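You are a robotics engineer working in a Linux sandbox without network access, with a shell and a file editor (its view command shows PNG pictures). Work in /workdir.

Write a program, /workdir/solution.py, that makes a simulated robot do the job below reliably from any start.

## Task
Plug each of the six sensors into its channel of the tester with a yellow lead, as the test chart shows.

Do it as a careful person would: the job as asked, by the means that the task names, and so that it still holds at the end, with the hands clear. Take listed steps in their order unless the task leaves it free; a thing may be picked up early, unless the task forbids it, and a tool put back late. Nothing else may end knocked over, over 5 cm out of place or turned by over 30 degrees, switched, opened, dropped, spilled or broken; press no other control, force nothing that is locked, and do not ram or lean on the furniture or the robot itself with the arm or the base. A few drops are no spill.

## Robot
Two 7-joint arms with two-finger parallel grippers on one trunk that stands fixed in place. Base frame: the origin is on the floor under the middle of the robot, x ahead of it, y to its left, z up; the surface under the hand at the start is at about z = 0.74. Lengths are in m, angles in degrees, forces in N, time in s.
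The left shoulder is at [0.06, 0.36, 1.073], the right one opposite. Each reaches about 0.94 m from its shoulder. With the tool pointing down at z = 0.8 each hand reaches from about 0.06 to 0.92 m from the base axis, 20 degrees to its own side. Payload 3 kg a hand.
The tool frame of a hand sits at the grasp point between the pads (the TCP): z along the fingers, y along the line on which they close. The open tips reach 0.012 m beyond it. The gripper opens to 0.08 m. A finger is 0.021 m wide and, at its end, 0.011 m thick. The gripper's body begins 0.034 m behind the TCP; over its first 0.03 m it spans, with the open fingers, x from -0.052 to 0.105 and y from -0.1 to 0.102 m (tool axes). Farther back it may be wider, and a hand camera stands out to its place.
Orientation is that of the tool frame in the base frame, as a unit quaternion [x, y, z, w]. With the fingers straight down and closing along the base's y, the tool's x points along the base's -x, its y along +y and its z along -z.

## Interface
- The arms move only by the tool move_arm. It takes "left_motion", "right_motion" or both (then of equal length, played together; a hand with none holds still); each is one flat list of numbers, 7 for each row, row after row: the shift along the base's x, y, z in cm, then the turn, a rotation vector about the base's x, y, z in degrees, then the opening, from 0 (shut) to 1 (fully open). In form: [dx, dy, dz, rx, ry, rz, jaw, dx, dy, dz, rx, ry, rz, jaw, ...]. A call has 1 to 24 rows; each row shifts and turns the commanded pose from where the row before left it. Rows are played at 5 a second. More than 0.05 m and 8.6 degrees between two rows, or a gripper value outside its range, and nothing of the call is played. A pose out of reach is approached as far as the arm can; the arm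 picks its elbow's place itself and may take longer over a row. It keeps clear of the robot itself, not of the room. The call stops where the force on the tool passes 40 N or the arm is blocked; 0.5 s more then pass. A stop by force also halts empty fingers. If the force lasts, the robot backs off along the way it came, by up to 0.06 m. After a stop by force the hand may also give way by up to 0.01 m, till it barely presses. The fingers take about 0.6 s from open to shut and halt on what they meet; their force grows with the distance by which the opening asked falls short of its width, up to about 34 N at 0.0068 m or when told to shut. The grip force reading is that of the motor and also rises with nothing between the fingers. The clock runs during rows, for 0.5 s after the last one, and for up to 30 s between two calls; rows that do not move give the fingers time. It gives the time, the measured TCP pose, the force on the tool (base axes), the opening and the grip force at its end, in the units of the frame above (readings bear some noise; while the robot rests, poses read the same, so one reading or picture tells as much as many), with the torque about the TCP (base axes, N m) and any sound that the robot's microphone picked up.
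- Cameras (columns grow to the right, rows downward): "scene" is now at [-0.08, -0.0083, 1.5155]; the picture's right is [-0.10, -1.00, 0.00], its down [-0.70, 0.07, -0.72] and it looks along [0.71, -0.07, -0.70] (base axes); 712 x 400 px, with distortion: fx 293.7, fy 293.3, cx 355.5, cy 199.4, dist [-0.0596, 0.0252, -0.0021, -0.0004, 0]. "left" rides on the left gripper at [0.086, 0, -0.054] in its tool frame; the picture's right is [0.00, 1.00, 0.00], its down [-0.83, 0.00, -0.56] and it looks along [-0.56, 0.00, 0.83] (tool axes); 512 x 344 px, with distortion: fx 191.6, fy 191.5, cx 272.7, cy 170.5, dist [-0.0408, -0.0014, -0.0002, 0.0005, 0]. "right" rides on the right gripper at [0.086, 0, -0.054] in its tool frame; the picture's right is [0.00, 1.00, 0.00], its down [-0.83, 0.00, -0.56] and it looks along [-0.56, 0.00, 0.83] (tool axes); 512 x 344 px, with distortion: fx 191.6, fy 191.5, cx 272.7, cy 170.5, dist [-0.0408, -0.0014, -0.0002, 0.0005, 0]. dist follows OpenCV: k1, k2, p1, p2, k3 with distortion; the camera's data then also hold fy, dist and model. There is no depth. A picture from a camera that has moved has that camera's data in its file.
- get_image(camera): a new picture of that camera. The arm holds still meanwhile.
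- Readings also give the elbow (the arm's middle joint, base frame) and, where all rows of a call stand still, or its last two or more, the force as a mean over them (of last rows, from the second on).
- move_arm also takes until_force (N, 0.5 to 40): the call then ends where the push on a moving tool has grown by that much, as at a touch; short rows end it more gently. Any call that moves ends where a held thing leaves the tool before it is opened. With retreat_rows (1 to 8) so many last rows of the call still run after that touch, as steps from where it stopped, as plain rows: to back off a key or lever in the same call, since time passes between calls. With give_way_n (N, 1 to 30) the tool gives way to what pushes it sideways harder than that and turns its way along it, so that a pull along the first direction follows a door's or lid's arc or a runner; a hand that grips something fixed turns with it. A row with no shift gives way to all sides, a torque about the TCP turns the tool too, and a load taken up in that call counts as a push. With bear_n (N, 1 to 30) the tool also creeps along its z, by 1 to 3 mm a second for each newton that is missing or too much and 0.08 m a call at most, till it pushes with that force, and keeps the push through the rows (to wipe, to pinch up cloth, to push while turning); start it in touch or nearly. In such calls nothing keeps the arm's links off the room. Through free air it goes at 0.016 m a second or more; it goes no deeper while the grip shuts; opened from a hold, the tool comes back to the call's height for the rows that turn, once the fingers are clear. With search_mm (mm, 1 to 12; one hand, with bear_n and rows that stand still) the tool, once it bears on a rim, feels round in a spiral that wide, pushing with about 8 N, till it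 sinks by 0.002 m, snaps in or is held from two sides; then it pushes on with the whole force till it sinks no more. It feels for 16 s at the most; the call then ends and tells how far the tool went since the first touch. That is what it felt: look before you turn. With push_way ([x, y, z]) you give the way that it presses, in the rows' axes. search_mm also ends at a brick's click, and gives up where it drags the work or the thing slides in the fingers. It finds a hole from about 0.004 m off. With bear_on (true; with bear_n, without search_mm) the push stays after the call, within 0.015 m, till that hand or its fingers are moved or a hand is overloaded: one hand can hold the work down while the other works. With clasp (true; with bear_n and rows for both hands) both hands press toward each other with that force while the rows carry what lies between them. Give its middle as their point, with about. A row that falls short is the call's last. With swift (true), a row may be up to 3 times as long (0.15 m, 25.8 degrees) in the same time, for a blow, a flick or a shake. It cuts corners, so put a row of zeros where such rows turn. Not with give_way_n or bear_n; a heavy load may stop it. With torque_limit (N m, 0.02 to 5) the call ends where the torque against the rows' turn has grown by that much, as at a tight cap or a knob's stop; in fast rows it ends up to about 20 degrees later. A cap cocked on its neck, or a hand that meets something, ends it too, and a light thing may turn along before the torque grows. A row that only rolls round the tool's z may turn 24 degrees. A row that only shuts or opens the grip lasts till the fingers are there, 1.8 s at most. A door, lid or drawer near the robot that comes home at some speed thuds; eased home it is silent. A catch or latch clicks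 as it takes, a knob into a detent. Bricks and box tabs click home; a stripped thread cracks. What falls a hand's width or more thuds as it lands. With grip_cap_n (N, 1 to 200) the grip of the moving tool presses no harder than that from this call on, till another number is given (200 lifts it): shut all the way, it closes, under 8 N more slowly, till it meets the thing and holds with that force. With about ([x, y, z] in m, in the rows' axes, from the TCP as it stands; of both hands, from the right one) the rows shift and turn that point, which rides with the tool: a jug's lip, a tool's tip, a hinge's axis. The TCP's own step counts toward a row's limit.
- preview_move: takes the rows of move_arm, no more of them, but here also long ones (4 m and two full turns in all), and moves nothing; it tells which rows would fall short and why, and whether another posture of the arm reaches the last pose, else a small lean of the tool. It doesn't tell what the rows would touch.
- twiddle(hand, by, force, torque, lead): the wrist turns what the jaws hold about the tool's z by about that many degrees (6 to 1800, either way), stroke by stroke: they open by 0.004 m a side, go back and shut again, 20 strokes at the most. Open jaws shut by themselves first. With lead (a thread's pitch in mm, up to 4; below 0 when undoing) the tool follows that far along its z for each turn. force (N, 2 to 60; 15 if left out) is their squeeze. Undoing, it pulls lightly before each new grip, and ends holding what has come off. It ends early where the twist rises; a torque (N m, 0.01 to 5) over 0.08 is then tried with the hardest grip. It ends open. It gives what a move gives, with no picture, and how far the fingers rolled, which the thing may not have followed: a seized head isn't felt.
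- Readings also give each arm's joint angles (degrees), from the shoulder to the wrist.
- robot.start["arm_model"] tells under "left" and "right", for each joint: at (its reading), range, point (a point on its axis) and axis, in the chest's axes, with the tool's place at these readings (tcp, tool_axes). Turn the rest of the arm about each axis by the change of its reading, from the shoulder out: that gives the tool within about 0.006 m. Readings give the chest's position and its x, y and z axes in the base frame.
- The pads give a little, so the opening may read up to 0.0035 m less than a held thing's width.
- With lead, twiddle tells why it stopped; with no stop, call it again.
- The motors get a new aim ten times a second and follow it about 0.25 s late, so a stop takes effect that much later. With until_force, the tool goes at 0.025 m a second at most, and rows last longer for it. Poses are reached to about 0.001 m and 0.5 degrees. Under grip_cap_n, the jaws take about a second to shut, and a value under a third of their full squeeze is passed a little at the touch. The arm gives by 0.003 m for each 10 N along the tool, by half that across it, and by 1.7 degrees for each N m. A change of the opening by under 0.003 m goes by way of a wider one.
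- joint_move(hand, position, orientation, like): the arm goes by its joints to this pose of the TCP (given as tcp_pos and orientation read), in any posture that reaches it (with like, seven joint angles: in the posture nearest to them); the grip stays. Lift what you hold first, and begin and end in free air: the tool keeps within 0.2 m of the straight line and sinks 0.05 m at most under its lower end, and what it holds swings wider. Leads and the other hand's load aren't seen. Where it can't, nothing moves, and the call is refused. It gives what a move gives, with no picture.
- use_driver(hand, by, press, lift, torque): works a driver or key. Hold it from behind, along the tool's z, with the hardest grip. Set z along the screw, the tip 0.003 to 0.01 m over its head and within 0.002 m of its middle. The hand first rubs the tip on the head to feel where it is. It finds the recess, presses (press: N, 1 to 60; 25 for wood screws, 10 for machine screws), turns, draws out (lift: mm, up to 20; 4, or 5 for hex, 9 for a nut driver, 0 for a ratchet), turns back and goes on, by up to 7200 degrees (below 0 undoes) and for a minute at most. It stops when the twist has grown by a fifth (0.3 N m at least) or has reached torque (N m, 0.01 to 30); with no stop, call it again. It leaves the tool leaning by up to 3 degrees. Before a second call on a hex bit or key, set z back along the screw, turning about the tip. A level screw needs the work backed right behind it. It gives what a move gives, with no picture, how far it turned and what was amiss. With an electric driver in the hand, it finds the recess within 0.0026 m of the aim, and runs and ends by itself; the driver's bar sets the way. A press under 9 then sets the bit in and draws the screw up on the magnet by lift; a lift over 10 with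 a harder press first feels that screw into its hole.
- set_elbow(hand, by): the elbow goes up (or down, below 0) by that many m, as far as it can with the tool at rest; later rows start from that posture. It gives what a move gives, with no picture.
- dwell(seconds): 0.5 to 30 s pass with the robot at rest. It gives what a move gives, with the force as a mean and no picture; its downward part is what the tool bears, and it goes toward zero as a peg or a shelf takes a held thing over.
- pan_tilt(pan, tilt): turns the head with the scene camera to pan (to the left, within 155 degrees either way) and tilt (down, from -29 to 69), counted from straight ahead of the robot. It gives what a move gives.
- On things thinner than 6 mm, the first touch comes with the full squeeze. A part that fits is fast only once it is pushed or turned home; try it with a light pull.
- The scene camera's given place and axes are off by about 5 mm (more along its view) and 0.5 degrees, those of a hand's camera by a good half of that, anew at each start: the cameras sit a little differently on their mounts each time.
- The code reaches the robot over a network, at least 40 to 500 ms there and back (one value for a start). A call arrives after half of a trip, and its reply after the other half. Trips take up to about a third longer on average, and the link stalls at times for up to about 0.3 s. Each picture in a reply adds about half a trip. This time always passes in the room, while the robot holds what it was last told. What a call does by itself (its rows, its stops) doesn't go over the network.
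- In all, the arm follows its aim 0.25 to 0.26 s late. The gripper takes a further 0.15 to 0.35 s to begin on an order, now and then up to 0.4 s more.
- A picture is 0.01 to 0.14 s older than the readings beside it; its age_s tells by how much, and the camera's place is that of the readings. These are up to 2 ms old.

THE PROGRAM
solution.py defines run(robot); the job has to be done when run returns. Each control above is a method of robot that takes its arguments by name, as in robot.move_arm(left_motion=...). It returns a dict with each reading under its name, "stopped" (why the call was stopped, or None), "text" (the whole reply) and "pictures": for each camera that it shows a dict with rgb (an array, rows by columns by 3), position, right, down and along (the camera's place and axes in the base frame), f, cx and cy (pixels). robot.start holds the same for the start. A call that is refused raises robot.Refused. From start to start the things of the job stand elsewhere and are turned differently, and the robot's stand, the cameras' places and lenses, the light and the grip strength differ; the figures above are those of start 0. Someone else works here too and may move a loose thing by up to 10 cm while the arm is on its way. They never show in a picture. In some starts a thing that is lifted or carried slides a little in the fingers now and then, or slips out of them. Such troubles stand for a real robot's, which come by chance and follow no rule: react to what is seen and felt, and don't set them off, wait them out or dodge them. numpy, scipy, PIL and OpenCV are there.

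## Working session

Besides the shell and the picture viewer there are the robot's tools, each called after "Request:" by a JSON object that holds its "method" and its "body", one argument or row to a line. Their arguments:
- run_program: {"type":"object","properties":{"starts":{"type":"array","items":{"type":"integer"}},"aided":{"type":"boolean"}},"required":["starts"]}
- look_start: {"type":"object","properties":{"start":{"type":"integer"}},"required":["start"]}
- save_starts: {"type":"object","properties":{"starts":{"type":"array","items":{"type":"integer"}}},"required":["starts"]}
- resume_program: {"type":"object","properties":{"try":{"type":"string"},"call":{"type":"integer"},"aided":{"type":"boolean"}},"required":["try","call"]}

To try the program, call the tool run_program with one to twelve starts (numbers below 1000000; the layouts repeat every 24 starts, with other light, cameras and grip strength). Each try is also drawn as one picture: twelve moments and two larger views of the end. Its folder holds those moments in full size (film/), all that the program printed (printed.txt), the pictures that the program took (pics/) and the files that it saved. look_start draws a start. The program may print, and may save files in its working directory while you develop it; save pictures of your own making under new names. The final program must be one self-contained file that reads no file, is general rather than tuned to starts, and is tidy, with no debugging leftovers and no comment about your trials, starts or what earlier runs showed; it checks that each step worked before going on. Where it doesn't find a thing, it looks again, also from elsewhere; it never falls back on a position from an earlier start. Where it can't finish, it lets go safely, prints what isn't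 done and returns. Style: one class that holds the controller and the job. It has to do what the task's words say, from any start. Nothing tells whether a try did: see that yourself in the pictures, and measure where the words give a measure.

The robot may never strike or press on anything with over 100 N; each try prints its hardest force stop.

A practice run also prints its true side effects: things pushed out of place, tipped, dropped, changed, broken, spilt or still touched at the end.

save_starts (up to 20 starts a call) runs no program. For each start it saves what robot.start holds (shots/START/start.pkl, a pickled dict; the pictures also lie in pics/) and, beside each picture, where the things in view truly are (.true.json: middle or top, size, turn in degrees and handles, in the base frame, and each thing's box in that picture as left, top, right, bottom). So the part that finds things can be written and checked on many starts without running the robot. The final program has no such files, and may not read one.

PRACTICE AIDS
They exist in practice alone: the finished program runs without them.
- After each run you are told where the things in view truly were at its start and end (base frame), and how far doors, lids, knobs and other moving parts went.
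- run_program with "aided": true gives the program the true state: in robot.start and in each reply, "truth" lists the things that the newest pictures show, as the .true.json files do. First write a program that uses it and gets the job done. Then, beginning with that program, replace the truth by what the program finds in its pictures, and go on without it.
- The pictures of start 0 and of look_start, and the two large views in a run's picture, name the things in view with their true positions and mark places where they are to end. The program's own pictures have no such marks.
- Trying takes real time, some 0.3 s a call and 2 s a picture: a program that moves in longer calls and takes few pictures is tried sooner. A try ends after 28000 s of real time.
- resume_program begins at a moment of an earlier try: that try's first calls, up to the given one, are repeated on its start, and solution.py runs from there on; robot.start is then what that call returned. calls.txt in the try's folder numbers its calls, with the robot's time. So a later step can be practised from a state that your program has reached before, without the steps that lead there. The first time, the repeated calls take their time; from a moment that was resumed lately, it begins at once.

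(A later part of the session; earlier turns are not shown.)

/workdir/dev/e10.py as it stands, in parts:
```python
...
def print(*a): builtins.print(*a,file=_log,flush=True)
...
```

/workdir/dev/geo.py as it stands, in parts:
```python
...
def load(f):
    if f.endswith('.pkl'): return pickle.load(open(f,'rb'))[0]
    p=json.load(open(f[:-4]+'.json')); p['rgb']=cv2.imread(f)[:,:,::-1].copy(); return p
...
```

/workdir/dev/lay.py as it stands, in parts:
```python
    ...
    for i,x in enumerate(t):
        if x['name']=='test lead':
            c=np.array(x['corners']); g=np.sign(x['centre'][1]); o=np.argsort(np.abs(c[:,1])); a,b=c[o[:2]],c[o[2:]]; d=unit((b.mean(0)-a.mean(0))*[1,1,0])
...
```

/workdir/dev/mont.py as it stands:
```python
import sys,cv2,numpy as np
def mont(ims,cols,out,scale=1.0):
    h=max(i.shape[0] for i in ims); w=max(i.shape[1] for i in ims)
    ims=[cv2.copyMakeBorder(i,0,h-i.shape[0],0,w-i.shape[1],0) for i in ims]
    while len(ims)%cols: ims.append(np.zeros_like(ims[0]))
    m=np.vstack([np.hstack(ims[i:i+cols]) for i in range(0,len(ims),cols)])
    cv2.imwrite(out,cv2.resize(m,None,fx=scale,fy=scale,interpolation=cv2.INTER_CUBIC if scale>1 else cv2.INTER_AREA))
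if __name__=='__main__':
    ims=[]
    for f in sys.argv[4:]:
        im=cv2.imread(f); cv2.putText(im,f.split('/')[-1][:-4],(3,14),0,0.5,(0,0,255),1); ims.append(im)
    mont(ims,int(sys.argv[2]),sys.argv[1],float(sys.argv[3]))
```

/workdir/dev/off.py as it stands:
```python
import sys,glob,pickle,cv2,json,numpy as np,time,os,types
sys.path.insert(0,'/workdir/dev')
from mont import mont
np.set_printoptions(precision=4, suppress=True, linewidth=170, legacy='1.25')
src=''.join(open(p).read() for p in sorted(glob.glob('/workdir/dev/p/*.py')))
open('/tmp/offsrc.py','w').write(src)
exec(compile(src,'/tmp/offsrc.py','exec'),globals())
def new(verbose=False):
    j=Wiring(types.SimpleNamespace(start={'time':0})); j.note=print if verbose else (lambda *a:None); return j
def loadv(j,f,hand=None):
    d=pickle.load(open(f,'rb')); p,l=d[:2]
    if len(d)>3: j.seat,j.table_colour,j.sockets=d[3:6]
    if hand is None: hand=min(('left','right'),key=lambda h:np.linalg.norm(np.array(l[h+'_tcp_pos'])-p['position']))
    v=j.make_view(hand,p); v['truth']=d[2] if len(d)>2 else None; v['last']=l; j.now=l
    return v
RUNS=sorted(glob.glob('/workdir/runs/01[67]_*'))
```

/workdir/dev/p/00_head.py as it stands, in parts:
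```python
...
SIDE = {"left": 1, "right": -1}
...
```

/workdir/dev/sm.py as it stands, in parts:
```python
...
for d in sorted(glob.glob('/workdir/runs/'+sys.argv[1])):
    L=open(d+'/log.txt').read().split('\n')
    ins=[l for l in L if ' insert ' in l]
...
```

View /workdir/v/a.png

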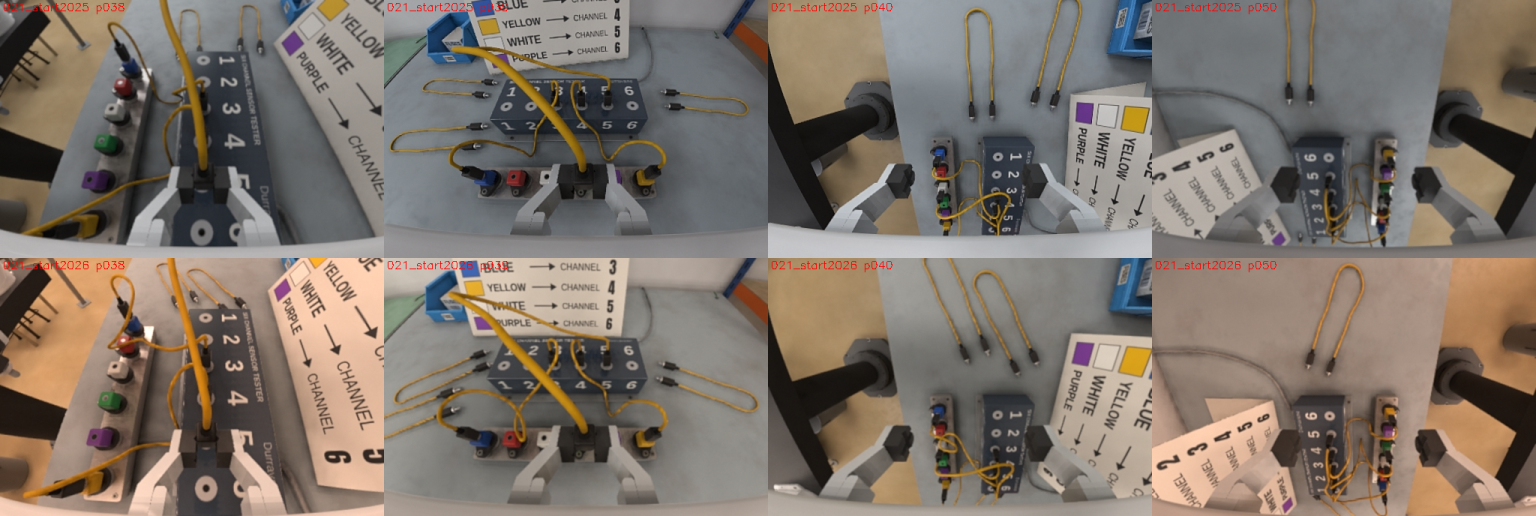

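```bash
cd /workdir/dev; cat > t15.py <<'E'
from off import *
import re
rows=[]
for d in sorted(sum([glob.glob('/workdir/runs/'+a) for a in sys.argv[1:]],[])):
    L=open(d+'/log.txt').read().split('\n'); cur={}; pend=None
    for l in L:
        m=re.search(r'plans \[\(([\d.]+), array\(\[ *([-\d.]+) *, *([-\d.]+) *\]\), [\d.]+, array\(\[ *([-\d.]+), *([-\d.]+)',l)
        if m: cur={'x':float(m[2]),'m':float(m[4]),'t':float(m[5])+90}
        m=re.search(r'hanging \[.*?\] ([-\d.e]+)',l)
        if m: cur['roll']=float(m[1])
        m=re.search(r'HELD (\w+) .* tilt (\d+)',l)
        if m: cur['tilt'+m[1]]=int(m[2])
        m=re.search(r'insert (\w+) (\d+) \d 1',l)
        if m:
            k=int(m[2])
            if k<6: cur['ch']=k; cur['h']=m[1]; cur['Tt']=cur['tilt'+m[1]]
            else: cur['s']=k; rows.append((d,dict(cur)))
    T=pickle.load(open(sorted(glob.glob(d+'/p*.pkl'))[-1],'rb'))[2]
    for dd,c in rows:
        if dd==d:
            ends=[np.array([0.78,0.09-0.048*c['ch']]),np.array([0.65,0.09-0.048*(c['s']-6)])]
            for a,t in enumerate(T):
                if t['name']=='test lead' and a+2<len(T) and all(min(np.linalg.norm(np.subtract(p['centre'][:2],e)) for p in T[a+1:a+3])<0.005 for e in ends): c['mid']=t['centre']; c['top']=t.get('foot_top_z')
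for ch in range(6):
    print('ch',ch+1)
    for d,c in sorted([r for r in rows if r[1]['ch']==ch and 'mid' in r[1]],key=lambda r:r[1]['roll']*SIDE[r[1]['h']]): print('  %s x%.2f t%d roll %3.0f Tt %d z %.3f %s'%(d[-4:],c['x'],c['t'],c['roll']*SIDE[c['h']],c['Tt'],c['mid'][2],'*' if c['mid'][2]>0.83 else ''),end=' |')
    print()
E
python3 t15.py '020*' '021*'
```

```text
ch 1
  2028 x0.76 t59 roll -26 Tt 1 z 0.886 * |  2030 x0.88 t59 roll -20 Tt 1 z 0.885 * |  2044 x0.86 t59 roll -19 Tt 1 z 0.888 * |  2033 x0.82 t59 roll -17 Tt 0 z 0.883 * |  2025 x0.87 t59 roll -16 Tt 1 z 0.890 * |  2032 x0.80 t59 roll -13 Tt 2 z 0.890 * |  2019 x0.82 t59 roll -11 Tt 2 z 0.886 * |  2018 x0.81 t59 roll -10 Tt 1 z 0.880 * |  2024 x0.84 t59 roll  -8 Tt 1 z 0.887 * |  2041 x0.84 t59 roll  13 Tt 1 z 0.816  |  2031 x0.84 t59 roll  14 Tt 0 z 0.814  |  2029 x0.84 t59 roll  17 Tt 1 z 0.814  |  2026 x0.87 t59 roll  22 Tt 1 z 0.867 * |  2022 x0.78 t59 roll  33 Tt 1 z 0.873 * |
ch 2
  2017 x0.70 t59 roll   4 Tt 8 z 0.860 * |  2028 x0.70 t59 roll   5 Tt 3 z 0.915 * |  2021 x0.74 t59 roll   7 Tt 5 z 0.815  |  2024 x0.75 t59 roll  10 Tt 1 z 0.819  |  2023 x0.81 t59 roll  11 Tt 1 z 0.816  |  2019 x0.74 t59 roll  11 Tt 0 z 0.814  |  2020 x0.75 t59 roll  12 Tt 1 z 0.816  |  2047 x0.81 t59 roll  13 Tt 1 z 0.817  |  2018 x0.74 t59 roll  13 Tt 6 z 0.816  |  2029 x0.75 t59 roll  14 Tt 2 z 0.817  |  2031 x0.74 t59 roll  15 Tt 1 z 0.818  |  2032 x0.76 t59 roll  16 Tt 1 z 0.818  |  2033 x0.76 t59 roll  16 Tt 1 z 0.817  |  2030 x0.72 t59 roll  17 Tt 1 z 0.815  |  2044 x0.75 t59 roll  17 Tt 1 z 0.818  |  2041 x0.72 t59 roll  17 Tt 1 z 0.818  |  2025 x0.77 t59 roll  17 Tt 6 z 0.814  |  2026 x0.75 t59 roll  20 Tt 1 z 0.814  |  2022 x0.72 t59 roll  38 Tt 1 z 0.817  |
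ch 3
  2019 x0.62 t59 roll   1 Tt 0 z 0.842 * |  2017 x0.72 t59 roll   8 Tt 3 z 0.825  |  2041 x0.72 t59 roll  10 Tt 1 z 0.810  |  2028 x0.62 t59 roll  12 Tt 2 z 0.825  |  2020 x0.64 t59 roll  13 Tt 0 z 0.813  |  2022 x0.64 t59 roll  14 Tt 2 z 0.813  |  2024 x0.63 t59 roll  14 Tt 1 z 0.824  |  2021 x0.65 t59 roll  15 Tt 5 z 0.813  |  2018 x0.61 t59 roll  15 Tt 11 z 0.813  |  2027 x0.64 t59 roll  15 Tt 5 z 0.827  |  2030 x0.62 t59 roll  16 Tt 2 z 0.813  |  2044 x0.64 t59 roll  16 Tt 0 z 0.816  |  2032 x0.66 t59 roll  16 Tt 1 z 0.816  |  2025 x0.63 t59 roll  17 Tt 8 z 0.813  |  2029 x0.64 t59 roll  17 Tt 1 z 0.816  |  2026 x0.64 t59 roll  17 Tt 1 z 0.817  |  2033 x0.67 t59 roll  17 Tt 1 z 0.817  |  2031 x0.65 t59 roll  18 Tt 1 z 0.818  |  2023 x0.72 t59 roll  18 Tt 0 z 0.813  |  2047 x0.72 t59 roll  19 Tt 3 z 0.813  |
ch 4
  2030 x0.67 t59 roll -27 Tt 1 z 0.821  |  2027 x0.60 t59 roll -16 Tt 14 z 0.850 * |  2025 x0.64 t59 roll   6 Tt 3 z 0.812  |  2023 x0.67 t59 roll  10 Tt 1 z 0.811  |  2017 x0.62 t59 roll  11 Tt 0 z 0.812  |  2021 x0.65 t59 roll  11 Tt 2 z 0.812  |  2022 x0.65 t59 roll  12 Tt 1 z 0.811  |  2018 x0.64 t59 roll  12 Tt 0 z 0.812  |  2028 x0.62 t59 roll  13 Tt 9 z 0.812  |  2020 x0.63 t59 roll  15 Tt 2 z 0.812  |  2044 x0.63 t59 roll  15 Tt 1 z 0.814  |  2041 x0.62 t59 roll  16 Tt 1 z 0.812  |  2024 x0.63 t59 roll  16 Tt 1 z 0.812  |  2019 x0.72 t59 roll  16 Tt 1 z 0.812  |  2032 x0.67 t59 roll  16 Tt 1 z 0.812  |  2033 x0.65 t59 roll  17 Tt 3 z 0.812  |  2031 x0.66 t59 roll  17 Tt 1 z 0.812  |  2047 x0.67 t59 roll  18 Tt 3 z 0.812  |  2029 x0.65 t59 roll  18 Tt 1 z 0.812  |  2026 x0.64 t59 roll  20 Tt 1 z 0.813  |
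ch 5
  2025 x0.76 t59 roll -43 Tt 8 z 0.848 * |  2028 x0.70 t59 roll -17 Tt 0 z 0.844 * |  2026 x0.70 t59 roll -13 Tt 7 z 0.834 * |  2019 x0.73 t59 roll  -9 Tt 1 z 0.843 * |  2017 x0.71 t59 roll   7 Tt 5 z 0.814  |  2020 x0.74 t59 roll   9 Tt 0 z 0.815  |  2021 x0.74 t59 roll   9 Tt 2 z 0.815  |  2023 x0.75 t59 roll  11 Tt 2 z 0.814  |  2024 x0.72 t59 roll  12 Tt 0 z 0.815  |  2022 x0.74 t59 roll  12 Tt 1 z 0.813  |  2033 x0.76 t59 roll  15 Tt 1 z 0.815  |  2032 x0.76 t59 roll  16 Tt 1 z 0.814  |  2031 x0.76 t59 roll  16 Tt 1 z 0.814  |  2018 x0.75 t59 roll  17 Tt 1 z 0.817  |  2030 x0.63 t59 roll  17 Tt 1 z 0.815  |  2044 x0.74 t59 roll  17 Tt 1 z 0.816  |  2041 x0.72 t59 roll  18 Tt 1 z 0.815  |  2029 x0.77 t59 roll  18 Tt 0 z 0.814  |  2047 x0.75 t59 roll  20 Tt 1 z 0.814  |
ch 6
```

```bash
cd /workdir; for r in 2030; do awk '$1>55 && $1<400' runs/021_start$r/log.txt | grep -E "plans|hanging|HELD|insert|shut|setback|advance" | sed 's/{.left.*//' | cut -c1-190; done; echo; awk '$1>310 && $1<660' runs/021_start2027/log.txt | grep -E "plans|hanging|HELD|insert|shut|setback|advance|40 N|force on" | sed 's/{.left.*//' | cut -c1-190
```

```text
  65.2 shut right 0.0122 44.0
  69.2 == advance 3 11 ['right'] [] None 
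  83.0 hanging [ 0.6626 -0.243   0.9479] 8.838741065423925 0.9494222428817859
  86.5 hanging [ 0.6656 -0.2464  0.9443] 7.9532306227534235 0.680839217855672 [-0.1314 -0.1312 -0.9826]
  90.8 !! setback the hanging plug wasn't caught
  90.8 == advance 3 11 ['right'] [] right 
  99.9 hanging [ 0.6623 -0.2431  0.9473] 1.6554358198211432 0.9507201438844514
 104.0 hanging [ 0.6649 -0.246   0.9439] -2.576154450028433 0.7269319364555509 [-0.1738 -0.0893 -0.9807]
 108.6 !! setback the hanging plug wasn't caught
 108.6 == advance 3 11 ['right'] [] right 
 117.8 hanging [ 0.6506 -0.2413  0.9483] -8.494721191186969 0.9605569372025677
 121.7 hanging [ 0.6539 -0.245   0.9442] -9.093454778795547 0.9323117426295454 [-0.1859 -0.0129 -0.9825]
 127.5 shut left 0.0125 44.1
 127.5 HELD left true-mine [-1.8  0.4 -0.2] tilt 15 yaw 81.0
 127.5 == advance 3 11 ['left', 'right'] [] right 
 142.6 HELD right true-mine [-0.2 -0.7 -2.7] tilt 1 yaw 90.0
 149.3 insert right 3 0 1 [-0.3  1.7 -7.5]
 163.6 == advance 3 11 ['left'] [3] right 
 163.6 HELD left true-mine [-2.1  0.5  0.1] tilt 15 yaw 90.0
 184.0 insert left 11 0 0 [-6.7 -4.6 -9.3]
 201.0 insert left 11 1 0 [-6.7 -5.4 -9.3]
 216.3 insert left 11 2 0 [ 7.9  1.1 -6.4]
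 232.9 insert left 11 3 0 [-15.1   1.3 -21.7]
 251.6 insert left 11 4 0 [ 7.4  1.1 -6.4]
 268.0 insert left 11 5 0 [-12.8   0.5 -16.1]
 272.3 !! setback a plug doesn't go in
 272.3 == advance 3 11 ['left'] [3] right 
 297.0 shut right 0.0121 43.9
 300.1 == advance 3 11 ['left', 'right'] [] right 
 317.1 == advance 3 11 ['left', 'right'] [] right 
 320.4 == advance 3 11 ['right'] [] right 
 329.9 hanging [ 0.6792 -0.229   0.9534] 20.083629878901874 0.7536099537508663
 335.0 hanging [ 0.6785 -0.2271  0.9547] 26.753983504825896 0.870921810342412 [ 0.1597  0.1737 -0.9717]
 340.9 shut left 0.0127 44.2
 340.9 HELD left true-mine [-1.8 -0.3 -0.7] tilt 9 yaw 101.0
 340.9 == advance 3 11 ['left', 'right'] [] right 
 357.8 HELD right true-mine [-0.2  2.2 -1.1] tilt 1 yaw 90.0
 364.7 insert right 3 0 1 [-0.5 -0.6 -9.2]
 378.8 == advance 3 11 ['left'] [3] right 
 378.8 HELD left true-mine [-2.2 -0.1 -0.1] tilt 9 yaw 90.0
 399.2 insert left 11 0 1 [-1.6  0.6 -8.9]

 311.5 plans [(15.1, array([ 0.7309, -0.214 ]), 0.99, array([110., -31.,   0.]), True), (17.2, array([ 0.8599, -0.2767]), 1.0, array([111., -31.,   0.]), True), (17.9, array([ 0.8153, -0.260
 327.3 shut right 0.0125 23.0
 331.8 == advance 4 8 ['right'] [] left 
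 348.5 hanging [ 0.6621 -0.2512  0.9425] 10.956489804920928 0.9635728304123601
 353.4 hanging [ 0.664  -0.2534  0.9397] 8.156318229100542 0.91201358827455 [-0.1702 -0.0592 -0.9836]
 360.8 shut left 0.0129 23.3
 360.8 HELD left true-mine [ 0.  -0.3  1.3] tilt 13 yaw 101.0
 360.8 == advance 4 8 ['left', 'right'] [] right 
 379.7 HELD right true-mine [ 0.2 -0.1 -1. ] tilt 2 yaw 90.0
 388.6 insert right 4 0 1 [ 0.7 -0.3 -9. ]
 404.5 == advance 4 8 ['left'] [4] right 
 404.5 HELD left true-mine [-0.6  0.2  0.9] tilt 13 yaw 90.0
 428.4 insert left 8 0 0 [ 7.1  0.3 -8.4]
 448.8 insert left 8 1 0 [ 6.8  0.1 -9.8]
 469.5 insert left 8 2 0 [ 6.9 -0.4 -9.9]
 487.1   >> the left tool went since the first touch: [-0.0087, -0.0008, -0.0113] | stopped in row 3 (left hand): the force on the tool passed its limit at 40 N (the readings are from after 
 489.2 insert left 8 3 0 [-16.1  -2.  -25.7]
 509.0 insert left 8 4 0 [  8.6   0.3 -10.9]
 526.5   >> the left tool went since the first touch: [-0.0085, -0.002, -0.013] | stopped in row 3 (left hand): the force on the tool passed its limit at 40 N (the readings are from after th
 527.9   >> stopped in row 3 (left hand): the force on the tool passed its limit at 40 N (the readings are from after the stop); the commanded pose is now the measured one
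 527.9 insert left 8 5 0 [-18.   -4.1 -29.5]
 533.5 !! setback a plug doesn't go in
 533.5 == advance 4 8 ['left'] [4] right 
 557.0 shut right 0.0123 22.7
 560.3 == advance 4 8 ['left', 'right'] [] right 
 581.1 == advance 4 8 ['left', 'right'] [] right 
 584.9 == advance 4 8 ['right'] [] right 
 596.4 hanging [ 0.6882 -0.2472  0.9313] 5.488608798294479 0.6829027814883932
 602.0 hanging [ 0.6908 -0.2483  0.9281] 8.152051524426092 0.10418953980655143 [ 0.2168  0.0676 -0.9739]
 607.4 !! setback the hanging plug wasn't caught
 607.4 == advance 4 8 ['right'] [] right 
 619.1 hanging [ 0.687  -0.2458  0.9317] 9.13438535514036 0.6851420389574168
 624.8 hanging [ 0.6887 -0.2455  0.9293] 8.844535360590058 0.08313805600394464 [ 0.201   0.0983 -0.9746]
 630.2 !! setback the hanging plug wasn't caught
 630.2 == advance 4 8 ['right'] [] right 
 641.7 hanging [ 0.6861 -0.2437  0.9337] 13.692909467516472 0.6724578831121687
 647.4 hanging [ 0.6878 -0.2437  0.9314] 14.427420357992432 0.08358878255961144 [ 0.185   0.0923 -0.9784]
 652.9 !! setback the hanging plug wasn't caught
 652.9 == advance 4 8 ['right'] [] right 
```

```bash
cd /workdir/dev; ls; wc -l p/*.py; cat p/00_head.py p/05_control.py
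```

```text
base.py
build.py
cases.py
crop.py
e1.py
e10.py
e2.py
e3.py
e4.py
e5.py
e6.py
e7.py
e8.py
e9.py
geo.py
k1.py
kin.py
lay.py
mont.py
mp.py
mq.py
off.py
p
r1.py
r2.py
r3.py
rod.py
sm.py
t1.py
t10.py
t11.py
t12.py
t13.py
t14.py
t15.py
t2.py
t3.py
t4.py
t5.py
t6.py
t7.py
t8.py
t9.py
  124 p/00_head.py
  117 p/05_control.py
   27 p/08_debug.py
   23 p/10_view.py
   80 p/20_sockets.py
   93 p/30_chart.py
  116 p/40_plugs.py
   38 p/50_room.py
  428 p/60_job.py
 1046 total
"""Wires six sensors to the channels of a tester, as the test chart shows.

For each lead one hand lifts a plug off the table, the other hand takes the plug that then hangs
below it, and the two plug their ends into the channel and the sensor.
"""
import itertools

import cv2
import numpy as np
from scipy import ndimage
from scipy.optimize import least_squares, linear_sum_assignment
from scipy.spatial.transform import Rotation

HANDS = ("left", "right")
OTHER = {"left": "right", "right": "left"}
SIDE = {"left": 1, "right": -1}
X, Y, Z = np.eye(3)
FLIP = np.diag([1.0, -1, -1])

# Sizes of the parts (m).
TABLE = 0.74
SOCKET_HEIGHT = 0.061
PITCH = 0.048
PLUG_HALF = 0.025
BODY_HALF = 0.0063

# Corners of a plug's bevelled body, of its boot and of the first bit of cable, with z along the pin (m).
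RING = np.array([(np.cos(a), np.sin(a), 0) for a in np.arange(12) * np.pi / 6])
BODY = np.array([np.multiply(signs, (0.0051, 0.0051, 0.0117) + bevel) - 0.0009 * Z
                 for signs in itertools.product((-1, 1), repeat=3) for bevel in 0.0012 * np.eye(3)])
BOOT = np.r_[0.004 * RING - 0.0138 * Z, 0.0025 * RING - 0.0237 * Z]
CABLE = np.r_[0.0021 * RING - 0.0237 * Z, 0.0021 * RING - 0.046 * Z]

# Leeway of a plug's fitted pose along and about the base's axes (mm, degrees).
LYING = (9, 9, 0.01, 0.01, 0.01, 20)
HANGING = (9, 9, 9, 1, 1, 40)

# Tilts of a hand that holds a plug upright: at the tester and at the sensors.
SIDE_TILT = 59
FRONT_TILT = 66

# Gap between the fingers as they come down on a lying plug (m).
PICK_OPENING = 0.025

# The arms' posture at rest, with the wrist bent down (degrees).
HOME_JOINTS = [0, -5, 0, 120, -15, 65, -75]

HUES = {"red": 0, "yellow": 44, "green": 135, "blue": 220, "purple": 280}


def unit(v):
    v = np.asarray(v, float)
    return v / np.linalg.norm(v, axis=-1, keepdims=True)


def turn(axis, degrees):
    return Rotation.from_rotvec(np.asarray(axis, float) * degrees, degrees=True).as_matrix()


def heading(degrees):
    return turn(Z, degrees)[:, 0]


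def bearing(v):
    return np.degrees(np.arctan2(v[1], v[0]))


def wrap(degrees, period=360):
    return (degrees + period / 2) % period - period / 2


def to_pixels(view, points):
    """Columns and rows at which a view shows points of the base frame."""
    c = (np.asarray(points, float) - view["place"]) @ view["axes"]
    depth = np.maximum(c[..., 2], 1e-3)
    x, y = c[..., 0] / depth, c[..., 1] / depth
    k1, k2, p1, p2, k3 = view["dist"]
    r = np.minimum(x * x + y * y, 4.0)
    gain = 1 + r * (k1 + r * (k2 + r * k3))
    u = view["f"] * (x * gain + 2 * p1 * x * y + p2 * (r + 2 * x * x)) + view["cx"]
    v = view["fy"] * (y * gain + p1 * (r + 2 * y * y) + 2 * p2 * x * y) + view["cy"]
    return np.stack([u, v], -1)


def to_rays(view, pixels):
    matrix = np.array([[view["f"], 0, view["cx"]], [0, view["fy"], view["cy"]], [0, 0, 1]])
    flat = cv2.undistortPointsIter(np.asarray(pixels, float).reshape(-1, 1, 2), matrix, np.asarray(view["dist"], float),
                                   None, None, (3, 30, 1e-9)).reshape(-1, 2)
    return unit(np.c_[flat, np.ones(len(flat))] @ view["axes"].T)


def sample(view, image, points, outside=0.0):
    """Values of an image of this view at points of the base frame."""
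    pixels = to_pixels(view, points).astype(np.float32)
    shape = pixels.shape[:-1]
    pixels = pixels.reshape(-1, 2)
    count = len(pixels)
    pixels = np.resize(pixels, (-(-count // 512), 512, 2))
    values = cv2.remap(image, pixels, None, cv2.INTER_LINEAR, borderValue=(outside,) * 3)
    return values.reshape(-1, *image.shape[2:])[:count].reshape(*shape, *image.shape[2:])


def grid(middle, half_rows, half_columns, step, down=-X, right=-Y):
    """Points of a plane, laid out as a picture; level planes have ahead at the top."""
    rows, columns = (np.arange(-round(h / step), round(h / step) + 1) * step for h in (half_rows, half_columns))
    return np.asarray(middle) + rows[:, None, None] * down + columns[None, :, None] * right


def match(image, template):
    pad = template.shape[0] // 2
    image = cv2.copyMakeBorder(image.astype(np.float32), pad, pad, pad, pad, cv2.BORDER_REPLICATE)
    return cv2.matchTemplate(image, template.astype(np.float32), cv2.TM_CCOEFF_NORMED)


def peaks(score, spacing, floor):
    rows, columns = np.nonzero((score == ndimage.maximum_filter(score, spacing)) & (score > floor))
    return sorted(zip(rows, columns), key=lambda at: -score[at])


def colour_name(rgb):
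    hue, saturation, _ = cv2.cvtColor(np.float32([[rgb]]), cv2.COLOR_RGB2HSV)[0, 0]
    return "white" if saturation < 0.3 else min(HUES, key=lambda name: abs(wrap(hue - HUES[name])))


class Wiring:
    """The controller and the job.

    A pose is x, y, z, yaw, tilt and roll. At yaw 0 the hand's camera is ahead of the fingers, and yaw turns it toward
    the hand's own side; tilt swings the fingers from straight down toward the camera's side. Sockets 0 to 5 are the
    tester's and 6 to 11 the sensors', each from left to right. A step that fails raises RuntimeError.
    """

    def __init__(self, robot):
        self.robot = robot
        self.now = robot.start
        self.jaw = dict.fromkeys(HANDS, 1.0)
        self.grip = dict.fromkeys(HANDS)
        self.seat = {hand: np.zeros(6) for hand in HANDS}
        self.table_colour = {}
        self.sockets = self.board = self.upper = None
        self.seated = {}
        self.route = []
        self.missed = []
        self.heard = []
        self.setbacks = 0

    # ---- Arms

    def pose(self, hand):
        axes = Rotation.from_quat(self.now[hand + "_orientation"]).as_matrix()
        yaw, roll, tilt = Rotation.from_matrix(axes @ FLIP).as_euler("ZXY", degrees=True)
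        return np.r_[self.now[hand + "_tcp_pos"], wrap(SIDE[hand] * yaw - 118) + 118, -tilt, roll]

    @staticmethod
    def tool_axes(hand, pose):
        return Rotation.from_euler("ZXY", (SIDE[hand] * pose[3], pose[5], -pose[4]), degrees=True).as_matrix() @ FLIP

    def width(self, hand):
        return self.now[hand + "_gripper_width"]

    def take_reply(self, reply):
        """Keeps the readings and sounds of a reply and checks that the held plugs are still there."""
        self.now = {**self.now, **reply}
        self.note_reply(reply)
        for line in reply["text"].splitlines():
            if line.startswith("heard:"):
                self.heard += line[6:].replace(",", " ").split()
        stopped = reply.get("stopped") or ""
        lost = [hand for hand in HANDS if self.grip[hand]
                and (self.width(hand) < 0.0008 or "left the tool" in stopped and f"{hand} hand" in stopped)]
        for hand in HANDS:
            if hand in lost:
                self.grip[hand] = None
            elif self.grip[hand] and self.width(hand) < 0.0095:
                self.grip[hand]["true"] = False
        if lost:
            raise RuntimeError(f"a plug slipped out of the {lost[0]} hand")

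    def play(self, rows, **options):
        motions = {hand + "_motion": [float(value) for row in rows[hand] for value in (*row, self.jaw[hand])] for hand in rows}
        self.take_reply(self.robot.move_arm(**motions, **options))

    def rows_along(self, hand, poses):
        axes = [self.tool_axes(hand, pose) for pose in poses]
        return [np.r_[100 * (poses[k + 1][:3] - poses[k][:3]), Rotation.from_matrix(axes[k + 1] @ axes[k].T).as_rotvec(degrees=True)]
                for k in range(len(poses) - 1)]

    def move(self, goals, step=0.045, least=1, **options):
        """Takes the hands smoothly to their poses in at least so many rows; tells whether they got there."""
        starts = {hand: self.pose(hand) for hand in goals}
        ways = {hand: np.r_[goal, np.zeros(6 - len(goal))] - starts[hand] for hand, goal in goals.items()}
        count = 1.6 * max(max(np.linalg.norm(way[:3]) / step, np.linalg.norm(way[3:]) / 8) for way in ways.values())
        calls = int(count // 24) + 1
        ease = 0.5 - 0.5 * np.cos(np.linspace(0, np.pi, max(int(count / calls) + 1, least) + 1))
        for call in range(calls):
            shares = (call + ease[:, None]) / calls
            self.play({hand: self.rows_along(hand, starts[hand] + shares * ways[hand]) for hand in goals}, **options)
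            if self.now["stopped"]:
                return False
        errors = [self.pose(hand) - starts[hand] - ways[hand] for hand in goals]
        self.note("   moved", {h[0]: np.round(self.pose(h), 3).tolist() for h in goals}, [np.round(e[:3] * 1000).tolist() for e in errors], [np.round(self.now[h + "_joint angles"]).astype(int).tolist() for h in goals])
        return all(np.linalg.norm(error[:3]) < 0.02 and np.linalg.norm(error[3:]) < 6 for error in errors)

    def go(self, goals, **options):
        if not self.move(goals, **options) and not self.move(goals, **{**options, "step": 0.015}):
            raise RuntimeError("an arm can't get to its place")

    def settle(self, hand, goal):
        """Takes out what is left of the way to a pose."""
        for _ in range(2):
            if np.linalg.norm(self.pose(hand)[:3] - goal[:3]) > 0.001:
                self.move({hand: goal}, step=0.005, least=2)

    def shifted(self, hand, shift):
        return self.pose(hand) + np.r_[shift, 0, 0, 0]

    def hold_still(self, hand, rows, **options):
        self.play({hand: np.zeros((rows, 6))}, **options)

    def set_jaw(self, hand, opening):
        self.grip[hand] = None
        self.jaw[hand] = opening / 0.08
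        self.hold_still(hand, 2)

    def shut_on_plug(self, hand, tip, tilt, true=True):
        """Shuts the fingers on a plug whose pin ends at tip and stands upright at that tilt of the hand."""
        self.set_jaw(hand, 0)
        self.hold_still(hand, 1)
        self.note("shut", hand, self.width(hand), self.now[hand + "_finger_force"])
        if not 0.0105 < self.width(hand) < 0.0148:
            return False
        pose = self.pose(hand)
        self.grip[hand] = {"tip": (tip - pose[:3]) @ self.tool_axes(hand, pose) * (1, 0, 1), "tilt": tilt, "true": true}
        return True

    def can_reach(self, hand, goal):
        rows = self.rows_along(hand, np.linspace(self.pose(hand), goal, 7))
        reply = self.robot.preview_move(**{hand + "_motion": [float(value) for row in rows for value in (*row, self.jaw[hand])]})
        self.note("preview", reply["text"][:200])
        return "fall short" not in reply["text"]
```

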